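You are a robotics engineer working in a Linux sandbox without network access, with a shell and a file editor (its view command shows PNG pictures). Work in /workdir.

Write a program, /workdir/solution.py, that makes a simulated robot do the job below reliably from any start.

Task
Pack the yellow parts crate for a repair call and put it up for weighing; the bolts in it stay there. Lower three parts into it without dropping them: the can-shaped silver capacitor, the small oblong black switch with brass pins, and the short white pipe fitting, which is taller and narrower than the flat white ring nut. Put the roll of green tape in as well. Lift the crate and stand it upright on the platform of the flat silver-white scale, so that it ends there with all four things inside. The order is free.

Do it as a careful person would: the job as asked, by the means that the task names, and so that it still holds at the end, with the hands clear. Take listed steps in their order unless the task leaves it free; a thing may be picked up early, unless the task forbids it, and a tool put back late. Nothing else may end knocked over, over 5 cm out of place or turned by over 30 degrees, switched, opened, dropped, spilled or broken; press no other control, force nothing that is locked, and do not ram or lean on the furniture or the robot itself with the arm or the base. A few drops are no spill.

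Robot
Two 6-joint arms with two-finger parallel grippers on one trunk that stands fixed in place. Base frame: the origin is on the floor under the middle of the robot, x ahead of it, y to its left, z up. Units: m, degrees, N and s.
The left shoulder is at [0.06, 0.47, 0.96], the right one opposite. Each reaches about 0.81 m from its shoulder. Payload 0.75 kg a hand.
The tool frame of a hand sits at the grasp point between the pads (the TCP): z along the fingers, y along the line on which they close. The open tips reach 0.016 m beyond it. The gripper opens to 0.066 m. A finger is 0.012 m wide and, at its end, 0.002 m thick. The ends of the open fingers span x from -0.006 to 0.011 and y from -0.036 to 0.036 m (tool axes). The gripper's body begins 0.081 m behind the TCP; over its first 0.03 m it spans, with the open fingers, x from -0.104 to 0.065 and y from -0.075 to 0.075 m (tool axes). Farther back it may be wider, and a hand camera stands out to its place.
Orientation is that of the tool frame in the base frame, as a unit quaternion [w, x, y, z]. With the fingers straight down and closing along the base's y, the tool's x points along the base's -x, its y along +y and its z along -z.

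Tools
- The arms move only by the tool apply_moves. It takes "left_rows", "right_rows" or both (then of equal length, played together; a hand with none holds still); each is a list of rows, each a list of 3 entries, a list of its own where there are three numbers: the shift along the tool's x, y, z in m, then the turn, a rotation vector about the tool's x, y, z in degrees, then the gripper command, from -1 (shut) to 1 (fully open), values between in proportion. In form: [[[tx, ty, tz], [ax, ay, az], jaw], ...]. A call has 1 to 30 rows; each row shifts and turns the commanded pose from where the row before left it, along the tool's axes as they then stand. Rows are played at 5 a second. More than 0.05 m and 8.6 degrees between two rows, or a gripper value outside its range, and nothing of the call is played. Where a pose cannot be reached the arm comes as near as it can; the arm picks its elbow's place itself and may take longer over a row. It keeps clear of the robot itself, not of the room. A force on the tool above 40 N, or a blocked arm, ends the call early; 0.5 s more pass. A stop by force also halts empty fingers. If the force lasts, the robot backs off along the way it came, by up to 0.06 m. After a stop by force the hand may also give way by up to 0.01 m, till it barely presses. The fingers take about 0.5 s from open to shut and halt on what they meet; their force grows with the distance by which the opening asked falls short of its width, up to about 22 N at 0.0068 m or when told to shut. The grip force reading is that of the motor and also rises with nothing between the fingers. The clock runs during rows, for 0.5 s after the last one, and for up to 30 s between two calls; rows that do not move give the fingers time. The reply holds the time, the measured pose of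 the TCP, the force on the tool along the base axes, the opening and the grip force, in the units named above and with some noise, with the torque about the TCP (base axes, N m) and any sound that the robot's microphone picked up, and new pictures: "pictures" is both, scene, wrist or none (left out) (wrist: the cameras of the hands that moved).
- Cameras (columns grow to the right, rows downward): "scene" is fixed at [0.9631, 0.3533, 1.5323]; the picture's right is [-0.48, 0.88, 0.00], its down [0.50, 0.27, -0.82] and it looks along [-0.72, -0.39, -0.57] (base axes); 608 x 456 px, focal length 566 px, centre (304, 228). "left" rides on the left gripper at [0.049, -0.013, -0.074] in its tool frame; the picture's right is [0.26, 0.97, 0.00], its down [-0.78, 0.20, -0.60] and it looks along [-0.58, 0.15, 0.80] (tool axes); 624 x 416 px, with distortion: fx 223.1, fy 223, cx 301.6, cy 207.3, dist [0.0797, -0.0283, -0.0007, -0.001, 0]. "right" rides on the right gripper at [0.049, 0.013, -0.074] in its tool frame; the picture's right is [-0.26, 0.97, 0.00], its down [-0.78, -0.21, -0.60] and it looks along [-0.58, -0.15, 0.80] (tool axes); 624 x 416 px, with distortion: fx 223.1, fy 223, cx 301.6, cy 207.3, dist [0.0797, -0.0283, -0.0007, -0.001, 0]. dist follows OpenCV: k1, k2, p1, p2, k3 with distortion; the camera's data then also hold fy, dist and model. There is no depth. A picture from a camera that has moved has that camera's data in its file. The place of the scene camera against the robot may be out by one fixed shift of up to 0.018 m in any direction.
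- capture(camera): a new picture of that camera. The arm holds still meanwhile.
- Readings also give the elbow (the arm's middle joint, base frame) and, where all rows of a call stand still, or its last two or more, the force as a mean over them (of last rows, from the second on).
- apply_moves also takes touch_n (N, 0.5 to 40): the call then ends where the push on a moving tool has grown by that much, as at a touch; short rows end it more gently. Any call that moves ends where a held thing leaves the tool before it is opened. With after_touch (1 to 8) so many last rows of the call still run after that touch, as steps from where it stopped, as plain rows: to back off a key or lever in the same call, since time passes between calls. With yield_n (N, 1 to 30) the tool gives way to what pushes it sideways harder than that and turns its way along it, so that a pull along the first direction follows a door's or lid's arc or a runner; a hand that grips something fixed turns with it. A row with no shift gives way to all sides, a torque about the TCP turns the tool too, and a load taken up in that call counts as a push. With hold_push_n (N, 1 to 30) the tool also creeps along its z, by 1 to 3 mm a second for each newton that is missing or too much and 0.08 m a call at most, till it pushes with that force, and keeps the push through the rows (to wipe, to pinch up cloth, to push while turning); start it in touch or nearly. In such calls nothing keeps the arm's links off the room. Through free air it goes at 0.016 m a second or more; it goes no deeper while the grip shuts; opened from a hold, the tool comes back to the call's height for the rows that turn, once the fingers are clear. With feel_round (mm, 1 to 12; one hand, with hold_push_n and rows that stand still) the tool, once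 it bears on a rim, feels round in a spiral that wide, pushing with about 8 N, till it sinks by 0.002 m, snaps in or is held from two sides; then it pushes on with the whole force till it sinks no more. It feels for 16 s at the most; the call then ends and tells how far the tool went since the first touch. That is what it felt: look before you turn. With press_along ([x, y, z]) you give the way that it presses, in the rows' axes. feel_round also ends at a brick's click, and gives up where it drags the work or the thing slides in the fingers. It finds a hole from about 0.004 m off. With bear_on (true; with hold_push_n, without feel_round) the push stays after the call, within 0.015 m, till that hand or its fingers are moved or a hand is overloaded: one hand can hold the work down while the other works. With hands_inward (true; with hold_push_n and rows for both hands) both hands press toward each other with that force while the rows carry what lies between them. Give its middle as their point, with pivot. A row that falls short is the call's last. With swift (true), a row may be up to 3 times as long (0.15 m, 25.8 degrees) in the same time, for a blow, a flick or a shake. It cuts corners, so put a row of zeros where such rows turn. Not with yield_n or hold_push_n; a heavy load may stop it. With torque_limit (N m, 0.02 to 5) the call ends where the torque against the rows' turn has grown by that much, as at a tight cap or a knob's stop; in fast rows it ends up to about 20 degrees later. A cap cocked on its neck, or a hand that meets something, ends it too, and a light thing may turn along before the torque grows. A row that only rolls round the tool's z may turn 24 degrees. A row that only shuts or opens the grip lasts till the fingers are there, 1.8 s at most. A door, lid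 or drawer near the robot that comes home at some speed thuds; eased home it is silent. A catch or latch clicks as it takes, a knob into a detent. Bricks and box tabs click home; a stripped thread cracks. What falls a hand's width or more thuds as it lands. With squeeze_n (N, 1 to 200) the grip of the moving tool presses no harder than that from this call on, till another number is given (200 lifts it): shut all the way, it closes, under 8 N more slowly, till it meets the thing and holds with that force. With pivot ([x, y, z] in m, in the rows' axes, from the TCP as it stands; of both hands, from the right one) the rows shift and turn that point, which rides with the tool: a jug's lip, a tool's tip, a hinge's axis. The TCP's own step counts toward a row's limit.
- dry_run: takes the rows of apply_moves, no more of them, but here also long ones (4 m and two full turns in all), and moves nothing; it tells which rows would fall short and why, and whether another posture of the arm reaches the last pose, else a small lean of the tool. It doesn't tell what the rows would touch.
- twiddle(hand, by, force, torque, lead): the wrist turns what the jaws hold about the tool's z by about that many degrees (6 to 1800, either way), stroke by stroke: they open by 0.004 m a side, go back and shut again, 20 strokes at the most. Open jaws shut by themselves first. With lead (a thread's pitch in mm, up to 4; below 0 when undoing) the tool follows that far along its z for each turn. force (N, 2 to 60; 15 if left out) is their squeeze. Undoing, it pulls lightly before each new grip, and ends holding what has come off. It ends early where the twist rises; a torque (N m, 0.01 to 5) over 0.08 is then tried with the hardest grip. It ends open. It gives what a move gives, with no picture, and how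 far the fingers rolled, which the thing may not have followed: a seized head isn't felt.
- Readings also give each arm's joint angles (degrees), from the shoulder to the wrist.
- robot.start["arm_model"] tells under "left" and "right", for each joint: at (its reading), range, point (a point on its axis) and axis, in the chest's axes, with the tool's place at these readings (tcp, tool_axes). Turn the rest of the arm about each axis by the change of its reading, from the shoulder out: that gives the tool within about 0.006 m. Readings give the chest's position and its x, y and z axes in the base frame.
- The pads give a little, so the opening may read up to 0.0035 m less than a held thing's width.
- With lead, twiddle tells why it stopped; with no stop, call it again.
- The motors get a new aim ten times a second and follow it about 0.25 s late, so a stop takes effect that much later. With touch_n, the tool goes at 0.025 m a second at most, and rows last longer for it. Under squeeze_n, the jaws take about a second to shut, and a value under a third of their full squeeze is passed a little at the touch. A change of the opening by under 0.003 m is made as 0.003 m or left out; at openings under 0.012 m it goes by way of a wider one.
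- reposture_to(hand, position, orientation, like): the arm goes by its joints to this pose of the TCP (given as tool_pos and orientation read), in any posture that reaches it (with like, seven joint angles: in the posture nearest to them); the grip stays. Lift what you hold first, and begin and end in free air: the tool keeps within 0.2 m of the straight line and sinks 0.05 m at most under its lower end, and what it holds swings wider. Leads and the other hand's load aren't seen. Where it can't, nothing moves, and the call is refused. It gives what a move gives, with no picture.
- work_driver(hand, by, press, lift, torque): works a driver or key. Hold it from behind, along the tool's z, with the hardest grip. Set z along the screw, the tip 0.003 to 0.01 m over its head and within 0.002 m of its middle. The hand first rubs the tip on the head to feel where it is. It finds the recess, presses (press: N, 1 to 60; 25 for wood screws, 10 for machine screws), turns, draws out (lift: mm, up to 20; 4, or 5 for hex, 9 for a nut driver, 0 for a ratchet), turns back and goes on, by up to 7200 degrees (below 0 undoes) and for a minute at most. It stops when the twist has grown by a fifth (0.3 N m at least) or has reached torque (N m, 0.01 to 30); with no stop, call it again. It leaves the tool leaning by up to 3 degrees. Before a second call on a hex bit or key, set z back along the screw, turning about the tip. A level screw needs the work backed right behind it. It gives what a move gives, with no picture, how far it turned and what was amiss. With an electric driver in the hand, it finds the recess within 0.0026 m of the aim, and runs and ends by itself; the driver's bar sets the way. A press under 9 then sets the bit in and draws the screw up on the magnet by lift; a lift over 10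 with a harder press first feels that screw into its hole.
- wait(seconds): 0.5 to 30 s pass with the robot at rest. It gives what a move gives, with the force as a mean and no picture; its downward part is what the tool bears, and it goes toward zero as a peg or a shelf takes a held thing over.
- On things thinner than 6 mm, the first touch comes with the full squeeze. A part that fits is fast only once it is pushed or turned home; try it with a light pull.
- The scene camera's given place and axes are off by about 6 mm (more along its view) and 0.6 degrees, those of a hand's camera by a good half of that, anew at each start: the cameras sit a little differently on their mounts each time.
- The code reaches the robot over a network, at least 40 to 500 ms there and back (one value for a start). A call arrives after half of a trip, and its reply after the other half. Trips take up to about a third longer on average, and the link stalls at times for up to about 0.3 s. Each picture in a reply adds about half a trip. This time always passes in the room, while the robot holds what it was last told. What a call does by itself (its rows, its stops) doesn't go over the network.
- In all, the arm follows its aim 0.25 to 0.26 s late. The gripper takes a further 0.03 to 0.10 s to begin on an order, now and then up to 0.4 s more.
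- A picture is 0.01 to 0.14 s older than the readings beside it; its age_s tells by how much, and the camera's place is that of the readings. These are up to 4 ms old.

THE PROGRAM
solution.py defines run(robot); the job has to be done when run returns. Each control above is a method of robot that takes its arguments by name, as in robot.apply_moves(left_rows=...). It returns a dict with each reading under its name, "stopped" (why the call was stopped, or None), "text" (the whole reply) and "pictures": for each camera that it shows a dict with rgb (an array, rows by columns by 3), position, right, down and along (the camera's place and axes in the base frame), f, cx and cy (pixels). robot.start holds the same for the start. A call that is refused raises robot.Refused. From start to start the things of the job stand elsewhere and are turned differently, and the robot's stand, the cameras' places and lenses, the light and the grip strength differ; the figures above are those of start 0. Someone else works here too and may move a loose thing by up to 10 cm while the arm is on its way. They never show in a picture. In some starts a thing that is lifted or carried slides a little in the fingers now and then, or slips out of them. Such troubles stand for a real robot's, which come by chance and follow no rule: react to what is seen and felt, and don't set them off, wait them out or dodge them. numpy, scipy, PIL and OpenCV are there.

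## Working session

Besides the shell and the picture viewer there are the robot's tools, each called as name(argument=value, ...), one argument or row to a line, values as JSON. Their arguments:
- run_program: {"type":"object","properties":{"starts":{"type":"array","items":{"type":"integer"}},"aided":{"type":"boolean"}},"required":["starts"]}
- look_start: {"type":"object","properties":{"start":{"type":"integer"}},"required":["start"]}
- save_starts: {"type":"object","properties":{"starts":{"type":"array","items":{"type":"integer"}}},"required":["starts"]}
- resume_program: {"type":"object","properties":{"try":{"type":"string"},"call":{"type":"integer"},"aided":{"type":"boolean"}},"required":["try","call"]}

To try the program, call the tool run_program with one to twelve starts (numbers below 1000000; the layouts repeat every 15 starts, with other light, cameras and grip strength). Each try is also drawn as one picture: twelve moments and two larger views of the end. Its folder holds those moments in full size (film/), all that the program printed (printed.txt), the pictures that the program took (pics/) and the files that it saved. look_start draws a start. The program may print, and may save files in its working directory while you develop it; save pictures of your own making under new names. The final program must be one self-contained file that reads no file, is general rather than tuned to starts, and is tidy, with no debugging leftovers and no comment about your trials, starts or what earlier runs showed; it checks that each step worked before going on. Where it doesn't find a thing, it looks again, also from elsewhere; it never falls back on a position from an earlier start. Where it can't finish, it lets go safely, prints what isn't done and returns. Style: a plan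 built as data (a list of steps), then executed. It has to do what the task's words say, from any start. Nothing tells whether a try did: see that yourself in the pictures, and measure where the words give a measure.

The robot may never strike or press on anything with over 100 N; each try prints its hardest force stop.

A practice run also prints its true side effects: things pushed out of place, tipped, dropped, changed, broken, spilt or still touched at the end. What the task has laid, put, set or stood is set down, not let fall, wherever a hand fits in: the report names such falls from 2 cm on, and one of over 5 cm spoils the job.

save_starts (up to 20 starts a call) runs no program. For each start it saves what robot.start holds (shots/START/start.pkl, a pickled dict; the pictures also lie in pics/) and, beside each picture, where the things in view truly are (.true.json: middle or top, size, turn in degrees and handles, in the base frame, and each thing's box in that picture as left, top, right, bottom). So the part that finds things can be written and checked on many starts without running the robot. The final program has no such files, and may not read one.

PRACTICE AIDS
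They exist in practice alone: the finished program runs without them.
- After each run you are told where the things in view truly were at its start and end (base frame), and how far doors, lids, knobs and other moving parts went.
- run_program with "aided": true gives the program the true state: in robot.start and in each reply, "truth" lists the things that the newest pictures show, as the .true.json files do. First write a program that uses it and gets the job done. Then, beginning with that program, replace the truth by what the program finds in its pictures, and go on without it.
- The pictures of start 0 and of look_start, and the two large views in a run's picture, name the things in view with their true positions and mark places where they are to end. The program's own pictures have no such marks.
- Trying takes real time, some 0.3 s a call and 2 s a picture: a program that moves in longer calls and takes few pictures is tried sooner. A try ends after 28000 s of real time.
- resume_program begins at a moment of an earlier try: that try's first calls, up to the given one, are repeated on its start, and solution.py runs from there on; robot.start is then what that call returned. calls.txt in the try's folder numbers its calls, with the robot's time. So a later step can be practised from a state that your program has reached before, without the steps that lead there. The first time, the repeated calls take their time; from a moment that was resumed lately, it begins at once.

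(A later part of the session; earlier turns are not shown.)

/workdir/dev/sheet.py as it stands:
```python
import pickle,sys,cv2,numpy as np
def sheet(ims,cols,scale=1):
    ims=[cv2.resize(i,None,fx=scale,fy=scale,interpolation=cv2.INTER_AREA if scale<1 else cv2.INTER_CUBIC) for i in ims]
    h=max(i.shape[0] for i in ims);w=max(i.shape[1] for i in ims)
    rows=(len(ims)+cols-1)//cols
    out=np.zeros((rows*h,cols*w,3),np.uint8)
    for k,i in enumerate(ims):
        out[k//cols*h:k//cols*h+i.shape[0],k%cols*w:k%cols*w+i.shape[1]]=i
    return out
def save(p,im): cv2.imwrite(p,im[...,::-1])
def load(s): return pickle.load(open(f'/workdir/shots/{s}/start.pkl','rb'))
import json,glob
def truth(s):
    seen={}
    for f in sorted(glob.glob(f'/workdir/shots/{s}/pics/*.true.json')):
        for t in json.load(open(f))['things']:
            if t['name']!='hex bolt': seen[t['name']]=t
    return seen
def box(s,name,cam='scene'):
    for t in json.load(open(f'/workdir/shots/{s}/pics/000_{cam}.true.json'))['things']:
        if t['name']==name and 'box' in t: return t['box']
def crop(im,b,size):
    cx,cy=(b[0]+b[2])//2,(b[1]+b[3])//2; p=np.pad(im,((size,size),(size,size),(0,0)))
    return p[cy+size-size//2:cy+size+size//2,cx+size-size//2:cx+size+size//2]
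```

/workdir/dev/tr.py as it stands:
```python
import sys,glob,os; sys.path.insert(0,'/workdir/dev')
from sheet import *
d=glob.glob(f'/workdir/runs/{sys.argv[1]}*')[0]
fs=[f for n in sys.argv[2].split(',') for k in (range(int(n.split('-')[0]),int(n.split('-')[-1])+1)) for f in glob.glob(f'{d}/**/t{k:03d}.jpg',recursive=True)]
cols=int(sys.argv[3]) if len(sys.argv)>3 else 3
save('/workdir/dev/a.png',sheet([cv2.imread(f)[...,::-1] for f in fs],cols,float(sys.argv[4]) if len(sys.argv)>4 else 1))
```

```bash
cd /workdir; sed 's/ \+/ /g; s/c \[0\. 0\. 0\. 0\. 0\. 0\.\].*//' runs/012_start8/log.txt | cut -c1-120 | sed -n 1,75p; python3 dev/tr.py 012_start8 15-26 4 .6
```

```text
 1 mount 0.99/1.00/1 [0.302 0.473 1.164] 180 d [ 2 3 -4 0 0 0] 
 2 mount 0.97/1.00/1 [ 0.248 -0.133 1.177] 180 d [-9 0 5 0 0 0] 
STEP find the crate
 3 large 0.89/1.00/1 [ 0.358 -0.054 0.86 ] -1 d [] c [ 0.9 1. 4.4 -0. 0.3 0. ] e [0. 0. 0. 0. 0. 0.]
 4 first 0.60/0.71/1 [ 0.366 -0.041 0.86 ] -179 d [ 7 13 0 0 0 -179] c [-0.5 -0.8 -2.5 3.5 -0.9 -0.3] e [0. 0. 0. 0. 0. 
 5 first 0.86/0.58/1 [ 0.368 -0.032 0.86 ] -179 d [2 9 0 0 0 0] c [-1.5 -6.1 -4.2 -1.5 -3.6 -0.6] e [0. 0. 0. 0. 0. 0.]
 6 tie 0.82/1.00/1 [ 0.368 -0.032 0.86 ] -179 d [0 0 0 0 0 0] c [ 3.6 14.9 6.6 0.2 0.4 0.9] e [0. 0. 0. 0. 0. 0.]
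STEP look over the bench
 7 tape 0.95/1.00/1 [ 0.363 -0.335 0.86 ] -1 d [] 
 8 fitting 0.96/1.00/1 [ 0.499 -0.285 0.86 ] 4 d [] 
 9 capacitor 0.52/1.00/1 [0.306 0.136 0.86 ] 92 d [] 
 10 switch 0.72/1.00/1 [0.429 0.215 0.86 ] -58 d [] 
STEP find the scale
 11 large 0.78/1.00/1 [ 0.549 -0.029 0.86 ] 1 d [] 
 12 large 0.78/1.00/1 [ 0.549 -0.029 0.86 ] 1 d [] 
 13 large 0.78/1.00/1 [ 0.549 -0.029 0.86 ] 1 d [] 
 14 large 0.78/1.00/1 [ 0.549 -0.029 0.86 ] 1 d [] 
 15 large 0.78/1.00/1 [ 0.549 -0.029 0.86 ] 1 d [] 
 16 large 0.78/1.00/1 [ 0.549 -0.029 0.86 ] 1 d [] 
 17 large 0.78/1.00/1 [ 0.549 -0.029 0.86 ] 1 d [] 
 18 large 0.96/0.81/1 [ 0.554 -0.051 0.86 ] 2 d [] c [ 0.1 0.2 -1.1 -0.7 0.4 0. ] e [-0.5 -0.8 -2.5 3.5 -0.9 -0.3]
STEP put the switch into the crate
 19 switch 0.72/1.00/1 [0.432 0.193 0.86 ] -58 d [ 3 -22 0 0 0 -1] c [ 0.1 0. -1.5 -0.4 0.5 -0. ] e [-0.5 -0.8 -2.5 3.5 
 20 capacitor none
grasp switch left 2.2
 21 aim 0.91/1.00/1 [0.431 0.192 0.86 ] -58 d [ 0 -1 0 0 0 1] c [-0.1 0.1 4. 0.1 -0.1 -0. ] e [-0.4 -0.7 -4. 3.1 -0.4 -0
gap switch 0.0273 [-1.4 -1.1 -1.5]
put 1.1 [-19. -24. 14.]
 22 watch 0.39/1.00/1 [ 0.368 -0.033 0.86 ] -180 d [0 0 0 0 0 0] 
 23 watch2 0.39/1.00/1 [ 0.368 -0.033 0.86 ] -180 d [0 0 0 0 0 0] 
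 24 held 0.93/0.51/1 [ 0.38 -0.005 1.041] 1 d [ 0 -2 1 2 -1 1] 
 25 crate 0.34/0.39/1 [ 0.368 -0.032 0.86 ] -179 d [0 0 0 0 0 0] c [ 3.9 -1.7 -8.9 -0.1 0.1 1.7] e [-0.4 -0.7 0.1 3.2 -0
TROUBLE put the switch into the crate: the crate is not where it was
 26 watch 0.82/1.00/1 [ 0.368 -0.032 0.86 ] -180 d [0 0 0 0 0 0] 
put 0.5 [-19. -18. 13.]
 27 watch 0.43/1.00/1 [ 0.368 -0.033 0.86 ] -180 d [0 0 0 0 0 0] 
 28 watch2 0.43/1.00/1 [ 0.368 -0.033 0.86 ] -180 d [0 0 0 0 0 0] 
 29 held 0.98/0.52/1 [ 0.374 -0.009 1.03 ] 1 d [0 0 0 1 0 0] 
 30 crate 0.45/0.38/1 [ 0.368 -0.032 0.86 ] -180 d [0 0 0 0 0 0] c [ 3.7 7.8 -0.9 0.2 1.5 -0.2] e [-0.4 -0.7 0.1 3.2 -0.
down [ 3.7 1.4 24.6]
TROUBLE put the switch into the crate: stopped in row 3 (left hand): the force on the tool passed its limit at 42 N (the
 31 watch 0.83/1.00/1 [ 0.37 -0.035 0.86 ] 180 d [ 1 -3 0 0 0 -1] 
put 0.9 [-18. -22. 14.]
 32 watch 0.57/1.00/1 [ 0.37 -0.035 0.86 ] 180 d [0 0 0 0 0 0] 
 33 watch2 0.57/1.00/1 [ 0.37 -0.035 0.86 ] 180 d [0 0 0 0 0 0] 
 34 held 1.00/0.52/1 [ 0.379 -0.009 1.028] -4 d [0 0 0 0 1 0] 
 35 crate 0.43/0.33/1 [ 0.37 -0.035 0.86 ] 180 d [0 0 0 0 0 0] c [-1.6 2.2 -6.4 0.9 -0.3 -0.8] e [ 3.3 7.1 -0.8 3.3 1. -
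down [ 5. 2. 20.7]
TROUBLE put the switch into the crate: stopped in row 2 (left hand): the force on the tool passed its limit at 40 N (the
 36 watch 0.82/1.00/1 [ 0.37 -0.035 0.86 ] 180 d [0 0 0 0 0 0] 
put 0.8 [-19. -22. 13.]
 37 watch 0.41/1.00/1 [ 0.37 -0.036 0.86 ] 180 d [0 0 0 0 0 0] 
 38 watch2 0.41/1.00/1 [ 0.37 -0.036 0.86 ] 180 d [0 0 0 0 0 0] 
 39 held 1.00/0.50/1 [ 0.381 -0.009 1.031] 3 d [0 0 0 0 0 0] 
 40 crate 0.51/0.41/1 [ 0.37 -0.035 0.86 ] 180 d [0 0 0 0 0 0] c [ 4. -1.3 3.4 -1.1 0.2 0.9] e [ 1.7 9.3 -7.2 4.2 0.7 -1
down [ 2.3 -3.1 24.7]
TROUBLE put the switch into the crate: stopped in row 3 (left hand): the force on the tool passed its limit at 40 N (the
 41 watch 0.82/1.00/1 [ 0.371 -0.038 0.86 ] 179 d [ 1 -3 0 0 0 -1] 
down [-1.1 -1.3 -0.2]
STEP put the tape into the crate
 42 tape 1.00/1.00/1 [ 0.37 -0.356 0.86 ] -3 d [ 7 -21 0 0 0 -2] c [0.1 0. 3. 0.3 0.9 0. ] e [-1.5 -6.1 -4.2 -1.5 -3.6 -
 43 fitting none
grasp tape right 0.8
 44 aim 1.00/0.88/1 [ 0.361 -0.356 0.86 ] -2 d [-9 0 0 0 0 1] c [ 0.2 -0.1 0.4 0.3 2.4 0. ] e [-1.4 -6.1 -1.2 -1.2 -2.7 
gap tape 0.0 [ 0.6 -1.4 -1.7]
TROUBLE put the tape into the crate: the fingers missed the tape
 45 watch 0.83/1.00/1 [ 0.371 -0.038 0.86 ] 179 d [0 0 0 0 0 0] 
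 46 tape none
 47 tape 0.99/1.00/1 [ 0.326 -0.408 0.86 ] -1 d [-35 -52 0 0 0 2] c [ 0. -0. 0.9 0.4 0.4 0. ] e [-1.3 -6.2 -0.8 -0.9 -0.
grasp tape right 0.7
 48 aim 1.00/0.85/1 [ 0.324 -0.41 0.86 ] -1 d [-2 -2 0 0 0 -1] c [ 0. -0. -1.3 -0. 0.7 0. ] e [-1.2 -6.2 0.1 -0.5 0.1 -0
gap tape 0.0128 [ 0.8 -0.5 -0.8]
put 0.4 [-31. 40. 13.]
 49 watch 0.79/1.00/1 [ 0.371 -0.038 0.86 ] 179 d [0 0 0 0 0 0] 
 50 held 0.95/0.51/1 [ 0.394 -0.078 1.02 ] -2 d [ 1 0 0 -1 0 -1] 
```

View /workdir/dev/a.png

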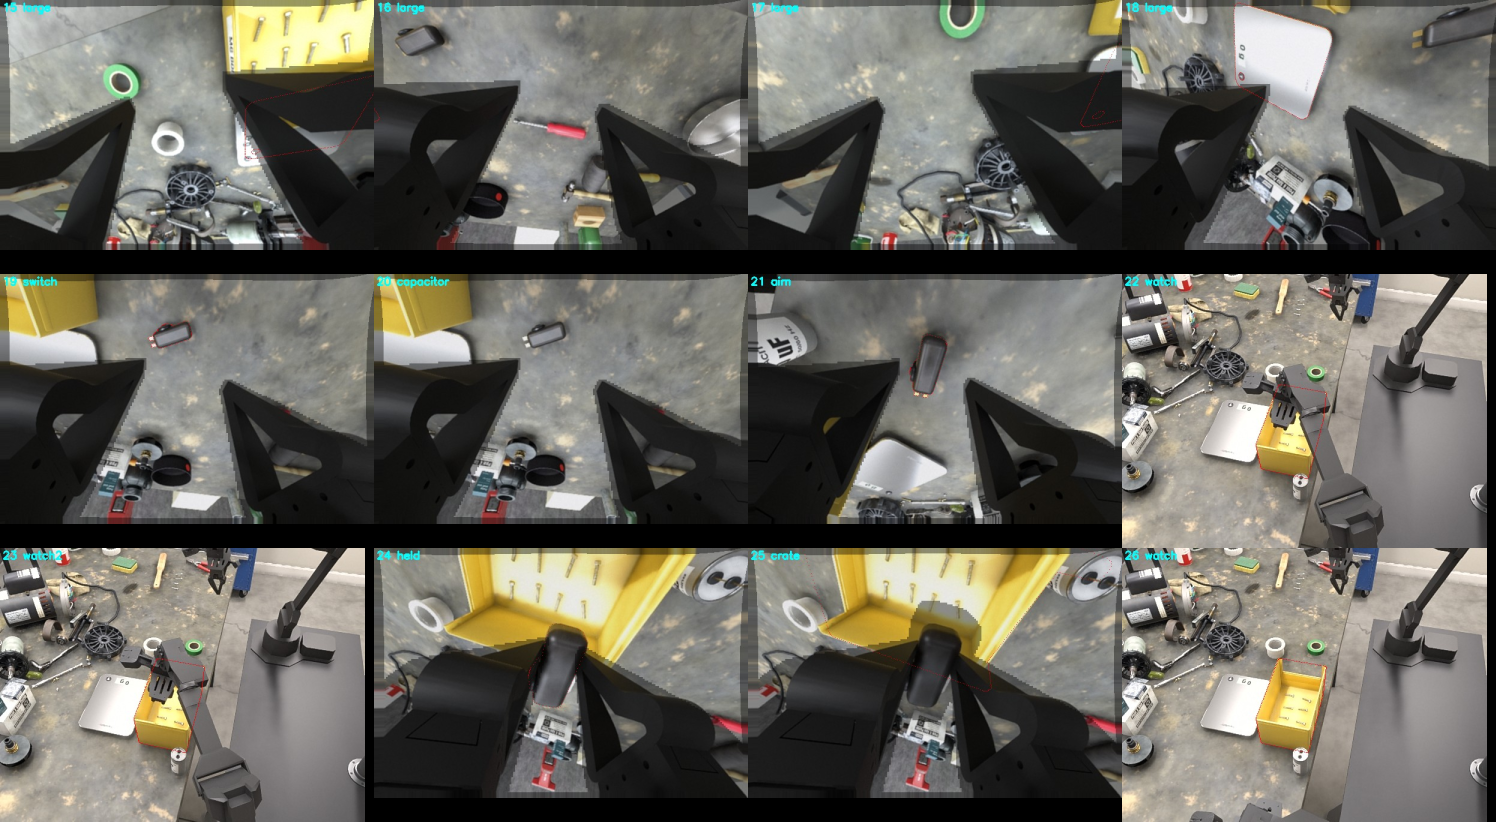

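```bash
cd /workdir && cat > dev/lg.sh <<'E'
sed 's/ \+/ /g; s/\[ /[/g; s/c \[0\. 0\. 0\. 0\. 0\. 0\.\].*//; s/\. / /g; s/0\.\([0-9]\)/.\1/g; s/d \[0 0 0 0 0 0\] //' /workdir/runs/$1*/log.txt | cut -c1-${3:-115} | sed -n "$2p"
E
sh dev/lg.sh 012_start12 3,42; echo; sh dev/lg.sh 012_start2 '/put the tape/,/STEP put the fitting/'; echo; sh dev/lg.sh 012_start5 '/put the switch/,/STEP put the tape/'
```

```text
STEP find the crate
 3 large 1.00/1.00/1 [.349 -.035 .86 ] 0 d [] c [-.3 .3 4.7 -.1 0 -0 ] e [0 0 0 0 0 0.]
 4 first .88/.80/1 [.368 -.048 .86 ] 3 d [20 -13 0 0 0 3] c [-1.2 .8 0 1.9 -2 -.3] e [0 0 0 0 0 0.]
 5 first .76/.72/1 [.369 -.044 .86 ] -177 d [0 4 0 0 0 -180] c [-.2 -2.6 2.5 1 1.5 -.7] e [0 0 0 0 0 0.]
 6 tie .81/1.00/1 [.369 -.044 .86 ] -177 c [21.8 .2 -1.3 .4 -.3 1.2] e [0 0 0 0 0 0.]
STEP look over the bench
 7 tape 1.00/1.00/1 [.342 -.259 .86 ] 5 d [] 
 8 fitting .97/1.00/1 [.495 -.385 .86 ] 0 d [] 
 9 capacitor .58/.89/1 [.339 .173 .86 ] 154 d [] 
 10 switch .69/1.00/1 [.556 .155 .86 ] -88 d [] 
STEP find the scale
 11 large .99/1.00/1 [.549 -.041 .86 ] 2 d [] 
STEP put the switch into the crate
 12 switch .90/1.00/1 [.569 .146 .86 ] -87 d [13 -9 0 0 0 2] c [.1 -.3 -4.9 1.1 .2 -0 ] e [-1.2 .8 0 1.9 -2 -.3]
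grasp switch left 11.5
 13 aim .71/.98/1 [.564 .143 .86 ] -86 d [-6 -3 0 0 0 1] c [0 .1 2.8 -.5 .4 -0 ] e [-1.2 .6 -4.9 3 -1.9 -.4]
gap switch .0274 [-.2 .5 .7]
put 1.6 [-8 -26 13.]
 14 watch .79/1.00/1 [.368 -.044 .86 ] -178 d [-1 0 0 0 0 -1] 
 15 held .85/.75/1 [.38 -.016 1.042] -163 d [1 0 0 -3 -1 -1] 
 16 crate .75/.35/1 [.368 -.044 .86 ] -178 c [8.4 -5.6 -6.5 .6 -1 -.6] e [-1.2 .6 -2.2 2.5 -1.4 -.4]
down [.9 .1 21 ]
TROUBLE put the switch into the crate: stopped in row 3 (left hand): the force on the tool passed its limit at 40 N
 17 watch .83/1.00/1 [.368 -.044 .86 ] -178 
put 1.5 [-9 -25 13.]
 18 watch .82/1.00/1 [.368 -.044 .86 ] -178 
 19 held .73/.75/1 [.375 -.02 1.028] -170 d [0 -1 0 -1 1 0] 
 20 crate .71/.35/1 [.368 -.044 .86 ] -178 c [-.4 -.9 -.4 .1 .1 -.3] e [7.2 -4.9 -8.7 3.1 -2.4 -.9]
down [1.8 -1.7 16.5]
TROUBLE put the switch into the crate: stopped in row 2 (left hand): the force on the tool passed its limit at 40 N
 21 watch .83/1.00/1 [.368 -.044 .86 ] -178 
put 1.2 [-13 -24 13.]
 22 watch .82/1.00/1 [.368 -.044 .86 ] -178 
 23 held .76/.75/1 [.375 -.018 1.03 ] -170 d [0 0 0 0 1 0] 
 24 crate .73/.37/1 [.368 -.044 .86 ] -178 c [-.8 2.7 -2.4 -.3 -2.5 -1.2] e [6.9 -5.8 -9.1 3.3 -2.3 -1.2]
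down [1.1 -.8 11.6]
 25 crate .71/.38/1 [.368 -.044 .86 ] -178 c [-.8 -3.3 -4 -1.4 .6 .2] e [6.1 -3.2 -11.5 3 -4.9 -2.4]
 26 inside .70/1.00/1 [.385 -.021 .861] -174 d [2 0 -12 -10 1 -2] c [-.3 .1 3.1 0 0 0 ] e [5.3 -6.5 -15.5 1.5 -4.3 
noted switch True [.043 .018 .026] [-.018 -.023 .001]
STEP put the tape into the crate

STEP put the tape into the crate
 25 tape 1.00/1.00/1 [.369 -.243 .86 ] 2 d [-6 1 0 0 0 -1] c [.1 -0 -2.8 .3 .8 -0 ] e [1 .7 3.3 2.6 1.9 1.4]
 26 fitting none
grasp tape right 24.6
 27 aim .95/.84/1 [.371 -.244 .86 ] 0 d [1 -1 0 0 0 -1] c [-0 .1 -.7 -.4 -.1 -0 ] e [1.1 .7 .5 3 2.7 1.4]
gap tape .0133 [1.3 -1.1 -1.6]
put 25.6 [30 -40 56.]
 28 watch .86/1.00/1 [.355 -.056 .86 ] -12 
 29 held .70/.58/1 [.374 -.097 1.036] -33 d [5 -1 -1 1 -10 -3] 
 30 crate .98/.28/1 [.355 -.056 .86 ] -12 c [1.7 .2 1.7 -.1 .1 .2] e [1.1 .8 -.2 2.5 2.6 1.4]
put 24.5 [30 -40 56.]
 31 watch .89/1.00/1 [.355 -.056 .86 ] -12 
 32 held .98/.60/1 [.367 -.095 1.034] -128 d [-2 4 1 10 -2 -2] 
 33 crate 1.00/.18/1 [.355 -.056 .86 ] -12 c [1.4 -.3 4.3 .2 -.1 -.6] e [2.8 1 1.5 2.5 2.7 1.6]
put 24.5 [30 -40 55.]
 34 watch .86/1.00/1 [.355 -.056 .86 ] -12 
 35 held .73/.59/1 [.374 -.098 1.035] -42 d [4 1 0 0 -13 -6] 
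 36 crate .96/.26/1 [.355 -.056 .86 ] -12 c [-.7 .7 -4.4 -.1 .8 .2] e [4.2 .7 5.8 2.7 2.6 1.1]
put 25.1 [24 -42 55.]
 37 watch .86/1.00/1 [.355 -.056 .86 ] -12 
 38 held .92/.60/1 [.365 -.104 1.037] -44 d [-5 -1 1 0 12 -3] 
 39 crate .97/.25/1 [.355 -.056 .86 ] -12 c [.3 1.4 1.3 -.5 -.9 .3] e [3.5 1.4 1.4 2.5 3.4 1.2]
TROUBLE put the tape into the crate: things keep shifting
 40 watch .93/1.00/1 [.355 -.056 .86 ] -12 
put 24.7 [30 -40 56.]
 41 watch .87/1.00/1 [.355 -.056 .86 ] -12 
 42 held .78/.58/1 [.37 -.101 1.028] -47 d [6 1 0 0 -13 1] 
 43 crate .99/.27/1 [.355 -.056 .86 ] -12 c [-2.9 -.6 .4 .4 -.5 .1] e [3.8 2.7 2.6 2 2.5 1.5]
put 24.0 [30 -41 55.]
 44 watch .89/1.00/1 [.355 -.056 .86 ] -12 
 45 held .96/.59/1 [.371 -.098 1.035] -135 d [-2 5 1 13 0 -2] 
 46 crate 1.00/.17/1 [.355 -.056 .86 ] -12 c [1.7 -.3 2.6 0 -.1 -.5] e [.9 2.1 3 2.5 2 1.6]
put 24.8 [30 -40 55.]
 47 watch .86/1.00/1 [.355 -.056 .86 ] -12 
 48 held .69/.61/1 [.375 -.096 1.036] -45 d [4 1 -1 0 -14 3] 
 49 crate .97/.25/1 [.355 -.056 .86 ] -12 c [1.1 -1 -4.7 .1 .9 .3] e [2.6 1.8 5.6 2.5 1.9 1.1]
put 23.4 [30 -40 54.]
 50 watch .89/1.00/1 [.355 -.056 .86 ] -12 
 51 held .93/.59/1 [.367 -.098 1.035] -132 d [-1 4 2 14 2 -2] 
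 52 crate 1.00/.17/1 [.355 -.056 .86 ] -12 c [.4 -.1 4.3 -.1 .1 -.2] e [3.6 .8 .9 2.6 2.8 1.4]
TROUBLE put the tape into the crate: things keep shifting
 53 watch .93/1.00/1 [.355 -.056 .86 ] -12 
put 24.8 [30 -40 55.]
 54 watch .87/1.00/1 [.355 -.056 .86 ] -12 
 55 held .73/.57/1 [.374 -.101 1.026] -53 d [4 2 0 -2 -12 -4] 
 56 crate .91/.24/1 [.355 -.056 .86 ] -12 c [-2.2 1.4 -2.1 .1 .2 .1] e [4 .7 5.2 2.5 2.9 1.2]
put 24.4 [30 -40 55.]
 57 watch .89/1.00/1 [.355 -.056 .86 ] -12 
 58 held .96/.59/1 [.367 -.095 1.037] -138 d [-2 3 1 11 -3 2] 
 59 crate 1.00/.17/1 [.355 -.056 .86 ] -12 c [2.5 -.5 2 -0 -.3 -.2] e [1.8 2.1 3.1 2.6 3.1 1.2]
put 25.0 [30 -40 56.]
 60 watch .86/1.00/1 [.355 -.056 .86 ] -12 
 61 held .82/.59/1 [.369 -.099 1.037] -40 d [-1 0 0 -1 0 4] 
 62 crate 1.00/.23/1 [.355 -.056 .86 ] -12 c [-.8 -.2 -3.3 -0 .6 .3] e [4.3 1.6 5.1 2.6 2.9 1.1]
down [-.1 -3.4 -.5]
 63 crate .96/.30/1 [.355 -.056 .86 ] -12 c [-1.4 -2.2 -.5 .5 -1.3 -.2] e [3.5 1.5 1.8 2.5 3.5 1.3]
 64 inside .86/1.00/1 [.379 -.104 .878] -40 d [4 -4 -35 6 6 1] c [-.7 .6 8.7 0 -0 -0 ] e [2.1 -.7 1.3 3 2.3 1.1]
noted tape True [.031 .031 .019] [.033 -.042 .018]
STEP put the capacitor into the crate
 65 capacitor .72/1.00/1 [.377 .165 .86 ] 32 d [1 -4 0 0 0 4] c [.2 0 -6.8 -.5 1.6 -0 ] e [-0 -1.9 0 .3 -1.8 -1.4]
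grasp capacitor left 73.9
 66 aim none
TROUBLE put the capacitor into the crate: the capacitor is not where it was
 67 watch .93/1.00/1 [.355 -.056 .86 ] -12 
 68 capacitor .67/1.00/1 [.376 .163 .86 ] 32 d [-2 -2 0 0 0 0] c [.1 .1 -.6 -.9 .7 -0 ] e [.1 -1.9 -6.7 -.2 -.2 -1.
grasp capacitor left 73.9
 69 aim .53/.92/1 [.376 .165 .86 ] 18 d [1 2 0 0 0 -14] c [-.5 -.1 6.1 3.1 .1 -0 ] e [.2 -1.8 -7.3 -1.1 .5 -1.4]
gap capacitor .0377 [.5 -.4 -.6]
put 73.7 [0 57 53.]
 70 watch .89/1.00/1 [.355 -.056 .86 ] -12 
 71 held .58/.95/1 [.371 -.003 1.03 ] -65 d [1 -5 -1 7 -3 0] 
 72 crate .96/.20/1 [.355 -.056 .86 ] -12 c [4.4 -.3 1.6 -1.8 -1.6 .6] e [-.3 -1.8 -1.3 2 .6 -1.4]
put 74.5 [1 53 54.]
 73 watch .90/1.00/1 [.355 -.056 .86 ] -12 
 74 held .67/.91/1 [.364 -.014 1.034] 50 d [0 -4 1 -4 -1 1] 
 75 crate 1.00/.07/1 [.355 -.056 .86 ] -12 c [-2.7 3.4 -2 1.6 .7 -.6] e [4.2 -2.1 .4 .2 -1 -.8]
put 73.8 [-0 57 53.]
 76 watch .89/1.00/1 [.355 -.056 .86 ] -12 
 77 held .64/.92/1 [.368 .001 1.038] 47 d [0 0 5 0 -1 0] 
 78 crate 1.00/.04/1 [.355 -.056 .86 ] -12 c [.1 -.4 -.1 .1 -.1 -.2] e [1.5 1.3 -1.7 1.8 -.4 -1.4]
TROUBLE put the capacitor into the crate: the crate is not where it was
 79 watch .93/1.00/1 [.355 -.056 .86 ] -12 
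put 74.4 [4 48 53.]
 80 watch .89/1.00/1 [.355 -.056 .86 ] -12 
 81 held .56/.89/1 [.364 -.012 1.02 ] 34 d [1 1 -5 0 0 0] 
 82 crate 1.00/.15/1 [.355 -.056 .86 ] -12 c [-.2 -1.4 -.4 .4 -.3 -.3] e [1.5 1.3 -1.7 1.8 -.4 -1.4]
put 73.7 [30 46 53.]
 83 watch .89/1.00/1 [.355 -.056 .86 ] -12 
 84 held .53/.88/1 [.4 -.013 1.034] -44 d [2 0 0 1 0 1] 
 85 crate .97/.11/1 [.355 -.056 .86 ] -12 c [3.4 -4.4 0 -1.2 -.8 .6] e [1.3 -.1 -2.1 2.2 -.7 -1.7]
down [-2.9 -1.4 2 ]
 86 crate .92/.49/1 [.355 -.056 .86 ] -12 c [-3.4 2.6 2.4 -.7 .4 -.2] e [4.7 -4.5 -2 1 -1.5 -1.1]
 87 inside .18/1.00/0 [.396 -.02 .916] -47 d [0 -3 3 -4 -4 -2] c [.1 .4 -.7 .2 0 0 ] e [1.3 -1.9 .4 .4 -1.1 -1.3]
 88 crate .78/.35/1 [.355 -.056 .86 ] -12 c [-.9 1.9 3.3 -.4 -.6 .1] e [2.1 -.7 1.3 3 2.3 1.1]
 89 inside .19/.91/0 [.395 -.025 .919] -40 d [-1 -8 6 -3 -2 5] c [.1 1.3 -1.5 .2 0 -.1] e [1.2 1.2 4.5 2.6 1.7 1.2]
noted capacitor False [.065 .029 .04 ] [-.019 .07 .013]
STEP put the fitting into the crate

STEP put the switch into the crate
 12 switch .63/1.00/1 [.535 .171 .86 ] 11 d [9 0 0 0 0 0] c [-0 -0 2.3 .3 0 0 ] e [.1 .9 -4 3.6 -2 .2]
 13 capacitor none
grasp switch left 19.6
 14 aim .94/1.00/1 [.529 .171 .86 ] 12 d [-6 0 0 0 0 0] c [.1 0 -1.1 -.7 .1 0 ] e [.1 .9 -1.7 3.9 -2 .2]
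gap switch .0273 [1.7 -.1 4.8]
put 17.8 [16 -31 23.]
 15 watch .72/1.00/1 [.369 -.099 .86 ] 0 
 16 held .66/.63/1 [.381 -.144 1.043] 1 d [0 1 2 0 -1 2] 
 17 crate 1.00/.05/1 [.369 -.099 .86 ] 0 c [0 -.1 .1 -0 -0 -0 ] e [.2 1 -2.8 3.2 -2 .2]
TROUBLE put the switch into the crate: the crate is not where it was
 18 watch .96/1.00/1 [.369 -.099 .86 ] 0 
put 18.9 [16 -30 23.]
 19 watch .72/1.00/1 [.369 -.099 .86 ] 0 
 20 held .69/.63/1 [.38 -.158 1.025] 1 d [0 -1 -1 -1 0 0] 
 21 crate .96/.08/1 [.369 -.099 .86 ] 0 c [-6.7 .8 -.1 -.1 -.6 -.6] e [.2 1 -2.8 3.2 -2 .2]
down [1.2 -2.5 .4]
 22 crate .98/.38/1 [.369 -.099 .86 ] 0 c [5.7 -3.9 -4.9 .5 .4 .5] e [-6.5 1.8 -2.9 3.2 -2.6 -.4]
 23 inside .74/1.00/1 [.388 -.137 .868] -2 d [2 -11 -5 -3 -2 -5] c [-.4 1.8 1.3 .3 .1 -0 ] e [-.8 -2.1 -7.7 3.7 -2.
noted switch True [.043 .018 .026] [.019 -.037 .008]
STEP put the tape into the crate
```

```bash
cd /workdir; wc -l src/*.py dev/*.py; cat src/00_head.py src/05_shapes.py
```

```text
   165 src/00_head.py
   200 src/05_shapes.py
   224 src/10_view.py
   190 src/20_arm.py
   215 src/30_plan.py
   497 src/40_job.py
    53 src/90_run.py
    47 dev/base.py
    26 dev/e1.py
    17 dev/e2.py
    20 dev/e3.py
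    28 dev/e4.py
     5 dev/ed.py
     6 dev/env.py
    30 dev/p1.py
    59 dev/proto.py
    24 dev/sheet.py
    15 dev/t1.py
     9 dev/t10.py
    17 dev/t11.py
    26 dev/t12.py
    16 dev/t13.py
    15 dev/t14.py
    51 dev/t15.py
    11 dev/t2.py
    42 dev/t3.py
    23 dev/t4.py
    17 dev/t5.py
    13 dev/t6.py
    30 dev/t7.py
    31 dev/t8.py
    12 dev/t8b.py
     6 dev/t8c.py
    16 dev/t9.py
    21 dev/tools.py
     6 dev/tr.py
    28 dev/trace.py
  2211 total
"""Pack the yellow parts crate and stand it on the scale.

Things are found by matching their known shapes in the pictures.  Every grasp and every set-down is
aimed with the hand's own camera, because the joint readings are some degrees off.  Lengths are in
metres, angles in degrees, and a pose is a 4 x 4 matrix.
"""
from contextlib import suppress
from dataclasses import dataclass, field, replace

import cv2
import numpy as np
from scipy.spatial import ConvexHull
from scipy.spatial.transform import Rotation

BENCH_Z = 0.86


# ---------------------------------------------------------------------------------------------
# Geometry
# ---------------------------------------------------------------------------------------------

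def frame(position=(0, 0, 0), rotation=np.eye(3)):
    """A pose, or a stack of them."""
    pose = np.zeros(np.broadcast_shapes(np.shape(position)[:-1], np.shape(rotation)[:-2]) + (4, 4))
    pose[..., :3, :3], pose[..., :3, 3], pose[..., 3, 3] = rotation, position, 1
    return pose


def spin(x=0.0, y=0.0, z=0.0):
    """The rotation matrix of a rotation vector in degrees, or a stack of them."""
    return Rotation.from_rotvec(np.stack(np.broadcast_arrays(x, y, z), -1), degrees=True).as_matrix()


def turn_of(rotation):
    return Rotation.from_matrix(rotation[:3, :3]).as_rotvec(degrees=True)


def inverse(pose):
    return frame(-pose[:3, :3].T @ pose[:3, 3], pose[:3, :3].T)


def carry(pose, points):
    """Points given in the frame of a pose, or of each in a stack, in outer axes."""
    if pose.ndim == 3:
        return points @ pose[:, :3, :3].transpose(0, 2, 1) + pose[:, None, :3, 3]
    return np.asarray(points) @ pose[:3, :3].T + pose[:3, 3]


def shifted(pose, by):
    return frame(by) @ pose


def nudged(pose, change):
    """The pose moved by change[:3] and turned about its own origin by change[3:], in outer axes."""
    return frame(pose[..., :3, 3] + change[..., :3], spin(*change[..., 3:].T) @ pose[..., :3, :3])


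def difference(pose, reference):
    """The change that nudges the reference onto the pose."""
    return np.r_[pose[:3, 3] - reference[:3, 3], turn_of(pose[:3, :3] @ reference[:3, :3].T)]


def between(start, end, share):
    return nudged(start, share * difference(end, start))


def standing(x, y, yaw=0.0, z=BENCH_Z):
    return frame((x, y, z), spin(z=yaw))


def yaw_of(pose):
    return float(np.degrees(np.arctan2(pose[1, 0], pose[0, 0])))


def wrapped(angle, period=360.0):
    return (angle + period / 2) % period - period / 2


def unit(vectors):
    return vectors / (np.linalg.norm(vectors, axis=-1, keepdims=True) + 1e-12)


def box(xs, ys, zs):
    return np.array([(x, y, z) for x in xs for y in ys for z in zs])


def circle(radius, z, count=32, centre=(0, 0)):
    angle = np.linspace(0, 2 * np.pi, count, endpoint=False)
    return np.c_[centre[0] + radius * np.cos(angle), centre[1] + radius * np.sin(angle), np.full(count, z)]


def rounded(half_x, half_y, radius, z, per_corner=4):
    """The outline of a level rectangle with round corners."""
    points = []
    for k, (sx, sy) in enumerate(((1, 1), (-1, 1), (-1, -1), (1, -1))):
        for angle in np.radians(90 * k + np.linspace(0, 90, per_corner)):
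            points.append((sx * (half_x - radius) + radius * np.cos(angle),
                           sy * (half_y - radius) + radius * np.sin(angle), z))
    return np.array(points)


class Solid:
    """The convex hull of some points, with samples along its edges."""

    def __init__(self, *points, spacing=0.003):
        hull = ConvexHull(np.vstack(points))
        self.corners = hull.points[hull.vertices]
        self.planes = np.unique(hull.equations.round(6), axis=0)
        samples = []
        for face, (corners, neighbours) in enumerate(zip(hull.simplices, hull.neighbors)):
            for k, other in enumerate(neighbours):
                one, two = hull.equations[face, :3], hull.equations[other, :3]
                if other > face and one @ two < 0.9999:
                    a, b = hull.points[np.delete(corners, k)]
                    count = int(np.ceil(np.linalg.norm(b - a) / spacing))
                    samples += [(a + (b - a) * (i + 0.5) / count, unit(b - a), one, two) for i in range(count)]
        self.points, self.tangents, self.faces_a, self.faces_b = np.array(samples).transpose(1, 0, 2)

    def outline(self, eye):
        """The edge samples on the outline seen from the eye, and the outward direction at each."""
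        sight = self.points - eye
        seen = np.sum(self.faces_a * sight, 1) * np.sum(self.faces_b * sight, 1) < 0
        outward = unit(np.cross(self.tangents[seen], sight[seen]))
        outward *= np.sign(np.sum(outward * (self.faces_a + self.faces_b)[seen], 1))[:, None]
        return self.points[seen], outward

    def crossing(self, eye, rays):
        """Where each ray from the eye enters the solid, in ray lengths; infinite if it misses."""
        slope = rays @ self.planes[:, :3].T
        slope[np.abs(slope) < 1e-12] = 1e-12
        at = -(self.planes[:, :3] @ eye + self.planes[:, 3]) / slope
        enter = np.where(slope < 0, at, 0).max(1)
        leave = np.where(slope > 0, at, np.inf).min(1)
        return np.where(enter < leave, enter, np.inf)


def outline_of(solids, eye):
    """The outline of several solids together: points and outward directions."""
    points, outward = map(np.vstack, zip(*(solid.outline(eye) for solid in solids)))
    free = np.ones(len(points), bool)
    for solid in solids:
        free &= np.isinf(solid.crossing(eye, points + 0.0005 * outward - eye))
    return points[free], outward[free]


@dataclass
class Block:
    """An upright box with round corners that stands on the origin of its pose."""
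    pose: np.ndarray
    size: tuple   # half its x, half its y, its height
    radius: float = 0.0

    def gaps(self, points):
        """How far the points lie beside the block, and how far over or under it; below 0 within."""
        local = cv2.transform(points.reshape(-1, 1, 3).astype(np.float32, copy=False), inverse(self.pose)[:3])
        x, y, z = (part.reshape(points.shape[:-1]) for part in cv2.split(local))
        x, y = np.abs(x) - (self.size[0] - self.radius), np.abs(y) - (self.size[1] - self.radius)
        return corner_distance(x, y) - self.radius, np.abs(z - self.size[2] / 2) - self.size[2] / 2

    def distance(self, points):
        return corner_distance(*self.gaps(points))


def corner_distance(a, b):
    return np.sqrt(np.maximum(a, 0) ** 2 + np.maximum(b, 0) ** 2) + np.minimum(np.maximum(a, b), 0)


# ---------------------------------------------------------------------------------------------
# What the things look like
# ---------------------------------------------------------------------------------------------

YELLOW, GREEN, LIGHT, DARK = range(4)


def tones_of(rgb):
    """How yellow, green, light and dark each pixel is; a difference of 1 is a clear contrast."""
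    red, green, blue = np.moveaxis(np.maximum(rgb, 0), -1, 0)
    return np.dstack([(np.minimum(red, 1.15 * green) - blue) / 50,
                      (green - np.maximum(red, blue)) / 30,
                      np.log(np.minimum(np.minimum(red, green), blue) + 40) / 0.3,
                      np.log(np.maximum(np.maximum(red, green), blue) + 10) / -0.3]).astype(np.float32)


@dataclass
class Outline:
    """The outline of solids.  The tone falls toward the outside (sign 1) or may go either way (0)."""
    solids: list
    tone: int
    sign: int = 1
    hidden_by: tuple = ()

    def seen_from(self, eye):
        points, outward = outline_of(self.solids, eye)
        for solid in self.hidden_by:
            seen = solid.crossing(eye, points - eye) > 1
            points, outward = points[seen], outward[seen]
        return points, outward


@dataclass
class Rim:
    """A circular edge on a top face.  The tone falls (sign 1) or rises (-1) outward, or either (0)."""
    radius: float
    z: float
    tone: int
    sign: int = 1
    centre: tuple = (0, 0)

    def seen_from(self, eye):
        points = circle(self.radius, self.z, int(2100 * self.radius), self.centre)
        radial = points - [*self.centre, self.z]
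        outward = unit(np.cross(np.cross([0, 0, 1], radial), points - eye))
        return points, outward * np.sign(np.sum(outward * radial, 1))[:, None]


@dataclass
class Mark:
    """Most of the high points show more of the tone, by the step, than the lowest share of the low ones."""
    tone: int
    high: np.ndarray
    low: np.ndarray
    step: float
    share: float = 0.5


@dataclass
class Grip:
    """Where the pads go in the thing's frame, the width they meet there and the opening to come with."""
    point: tuple
    width: float
    opening: float

    @property
    def release(self):
        return min(self.width + 0.016, self.opening)


@dataclass(eq=False)
class Shape:
    """A thing in one way of lying.  Its frame has the origin on the support under its middle, z up."""
    size: tuple            # half its x, half its y, its height
    radius: float          # of its corners, seen from above
    edges: list
    marks: list = field(default_factory=list)
    grips: list = field(default_factory=list)
    yaw_range: float = 360
    tippy: bool = False

    def __post_init__(self):
        self.hull = Solid(*(rounded(*self.size[:2], self.radius, z, 5) for z in (0, self.size[2])), spacing=0.012)
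        self.round = self.radius == self.size[0] == self.size[1]

    def block(self, pose):
        return Block(pose, self.size, self.radius)

    def turned_like(self, pose, other):
        """The same as the pose for this shape, but with a yaw as near as may be to the other's."""
        turn = yaw_of(inverse(pose) @ other)
        return pose @ frame(rotation=spin(z=turn if self.round else 180 * round(turn / 180)))

    def shift_between(self, one, other):
        """How far any part of the shape lies off between two poses."""
        return np.linalg.norm(carry(self.turned_like(one, other), self.hull.corners)
                              - carry(other, self.hull.corners), axis=1).max()

    def seen_from(self, eye):
        """Samples of the edges: points, outward directions, tones and signs."""
        parts = [(*edge.seen_from(eye), edge) for edge in self.edges]
        return (np.vstack([points for points, _, _ in parts]), np.vstack([outward for _, outward, _ in parts]),
                np.concatenate([[edge.tone] * len(points) for points, _, edge in parts]).astype(int),
                np.concatenate([[edge.sign] * len(points) for points, _, edge in parts]))


def patch(half_x, half_y, z, centre=(0, 0), count=5):
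    xs, ys = np.meshgrid(np.linspace(-half_x, half_x, count), np.linspace(-half_y, half_y, count))
    return np.c_[centre[0] + xs.ravel(), centre[1] + ys.ravel(), np.full(xs.size, z)]


def disc(radius, y, z):
    """A circle round an axis that runs along y at height z."""
    return circle(radius, y, 24)[:, [0, 2, 1]] + [0, 0, z]


def crate_shape():
    """Its y runs from the low end wall to the high one."""
    top, foot = rounded(0.0748, 0.1172, 0.006, 0.1243), rounded(0.0723, 0.1148, 0.006, 0.001)
    solids = [Solid(foot, foot + (top - foot) * 0.535), Solid(top[top[:, 1] > 0], foot[foot[:, 1] > 0])]
    for side in (1, -1):
        solids.append(Solid(top[top[:, 0] * side > 0], foot[foot[:, 0] * side > 0],
                            [(side * 0.064, -0.1172, 0.1243), (side * 0.061, -0.1148, 0.001)]))
    return Shape((0.075, 0.1175, 0.125), 0.006, [Outline(solids, YELLOW)])


def scale_shape():
    """Its display and its tare button are at the -y end."""
    plate = Solid(rounded(0.0845, 0.1095, 0.018, 0.018, 6), rounded(0.0845, 0.1095, 0.018, 0.0165, 6))
    button = (0.055, -0.086)
    return Shape((0.085, 0.11, 0.018), 0.018, [Outline([plate], LIGHT, 0), Rim(0.009, 0.02, DARK, 1, button)],
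                 [Mark(DARK, circle(0.006, 0.02, 12, button), circle(0.016, 0.018, 12, button), 0.15)])


def tape_shapes():
    roll, top = Solid(circle(0.031, 0), circle(0.031, 0.019)), circle(0.0255, 0.019, 16)
    flat = Shape((0.031, 0.031, 0.019), 0.031, [Outline([roll], GREEN), Rim(0.0202, 0.019, GREEN, -1)],
                 [Mark(GREEN, top, circle(0.04, 0.019, 16), 0.7), Mark(GREEN, top, circle(0.014, 0.019, 8), 0.7)],
                 [Grip((0, side * 0.0235, 0.013), 0.013, 0.036) for side in (1, -1)], yaw_range=0)
    wheel = Solid(disc(0.031, -0.0095, 0.031), disc(0.031, 0.0095, 0.031))
    on_edge = Shape((0.031, 0.0095, 0.062), 0.002, [Outline([wheel], GREEN)],
                    [Mark(GREEN, patch(0.012, 0.005, 0.06), patch(0.05, 0.05, 0.03, count=2), 0.7)],
                    [Grip((0, 0, 0.048), 0.019, 0.05)], yaw_range=180)
    return [flat, on_edge]


def fitting_shapes():
    shapes = []
    for outer, bore in ((0.034, 0.0234), (0.030, 0.0243)):
        top = circle((outer + bore) / 2, 0.042, 16)
        shapes.append(Shape((0.034, 0.034, 0.042), 0.034, [Rim(outer, 0.042, LIGHT), Rim(bore, 0.042, LIGHT, -1)],
                            [Mark(LIGHT, top, circle(0.043, 0.042, 16), 1.0)],
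                            [Grip((0, side * (outer + bore) / 2, 0.032), outer - bore, 0.04) for side in (1, -1)],
                            yaw_range=0))
    tube = [Solid(disc(0.030, -0.021, 0.030), disc(0.030, 0.021, 0.034)),
            Solid(disc(0.034, 0.016, 0.034), disc(0.034, 0.021, 0.034))]
    return shapes + [Shape((0.034, 0.022, 0.068), 0.002, [Outline(tube, LIGHT)],
                           [Mark(LIGHT, patch(0.012, 0.014, 0.06), patch(0.055, 0.045, 0.03, count=2), 0.8)],
                           [Grip((0, 0, 0.051), 0.042, 0.066)])]


def capacitor_shapes():
    can = [Solid(circle(0.0187, 0), circle(0.0187, 0.087)), Solid(circle(0.0195, 0.086), circle(0.0195, 0.087))]
    cups = [Solid(circle(0.0044, 0.087, 12, (x, 0)), circle(0.0044, 0.088, 12, (x, 0))) for x in (0.0078, -0.0078)]
    lid = box((-0.005, 0, 0.005), (-0.011, 0.011), [0.087])
    upright = Shape((0.0195, 0.0195, 0.099), 0.0195,
                    [Outline(can, LIGHT, 0), Rim(0.0156, 0.087, LIGHT), Outline(cups, DARK)],
                    [Mark(DARK, patch(0.0015, 0.0015, 0.088, (x, 0), 3), lid, 1.0) for x in (0.0078, -0.0078)],
                    [Grip((0, 0, 0.072), 0.038, 0.066)], yaw_range=180, tippy=True)
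    log = Solid(*(disc(0.019, x, 0.019)[:, [1, 0, 2]] for x in (-0.0435, 0.0435)))
    lying = Shape((0.055, 0.0195, 0.039), 0.002, [Outline([log], LIGHT, 0)],
                  [Mark(LIGHT, patch(0.035, 0.005, 0.037), patch(0.035, 0.03, 0.019, count=2), 0.4)],
                  [Grip((0, 0, 0.016), 0.038, 0.066)], yaw_range=180)
    return [upright, lying]


def switch_shapes():
    body = Solid(*(rounded(0.032 - inset, 0.013 - inset, max(0.0055 - inset, 0.0008), z) for inset, z in (
        (0.0055, 0), (0.0016, 0.0016), (0, 0.0055), (0, 0.0205), (0.0016, 0.0244), (0.0055, 0.026))))
    pins = [Solid(box((0.0325, 0.043), (y - 0.003, y + 0.003), (0.0125, 0.0135))) for y in (0.006, -0.006)]
    shapes = []
    for side in (-1, 1):
        port = Solid(*(disc(radius, side * y, 0.013) + [0.009, 0, 0]
                       for radius, y in ((0.013, 0.012), (0.013, 0.016), (0.003, 0.0197))))
        shapes.append(Shape((0.043, 0.018, 0.026), 0.008,
                            [Outline([body, port], DARK), Outline(pins, YELLOW, hidden_by=(body,))],
                            grips=[Grip((-0.013, 0, 0.013), 0.026, 0.056)]))
    return shapes


CRATE, SCALE = crate_shape(), scale_shape()
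SHAPES = {"tape": tape_shapes(), "fitting": fitting_shapes(),
          "capacitor": capacitor_shapes(), "switch": switch_shapes()}   # the usual way of lying comes first
CRATE_WALLS = [((0, 0.1145, 0), (0.075, 0.003, 0.125)), ((0, 0.111, 0.11), (0.075, 0.0065, 0.015)),
               ((0, -0.115, 0), (0.075, 0.0025, 0.068)),
               *(((side * 0.0725, 0, 0), (0.0025, 0.1175, 0.125)) for side in (1, -1)),
               *(((side * 0.069, -0.115, 0), (0.006, 0.0025, 0.125)) for side in (1, -1))]
FLOOR_Z, BOLTS_Z = 0.004, 0.013   # the top of the crate's floor and of the bolts on it
```

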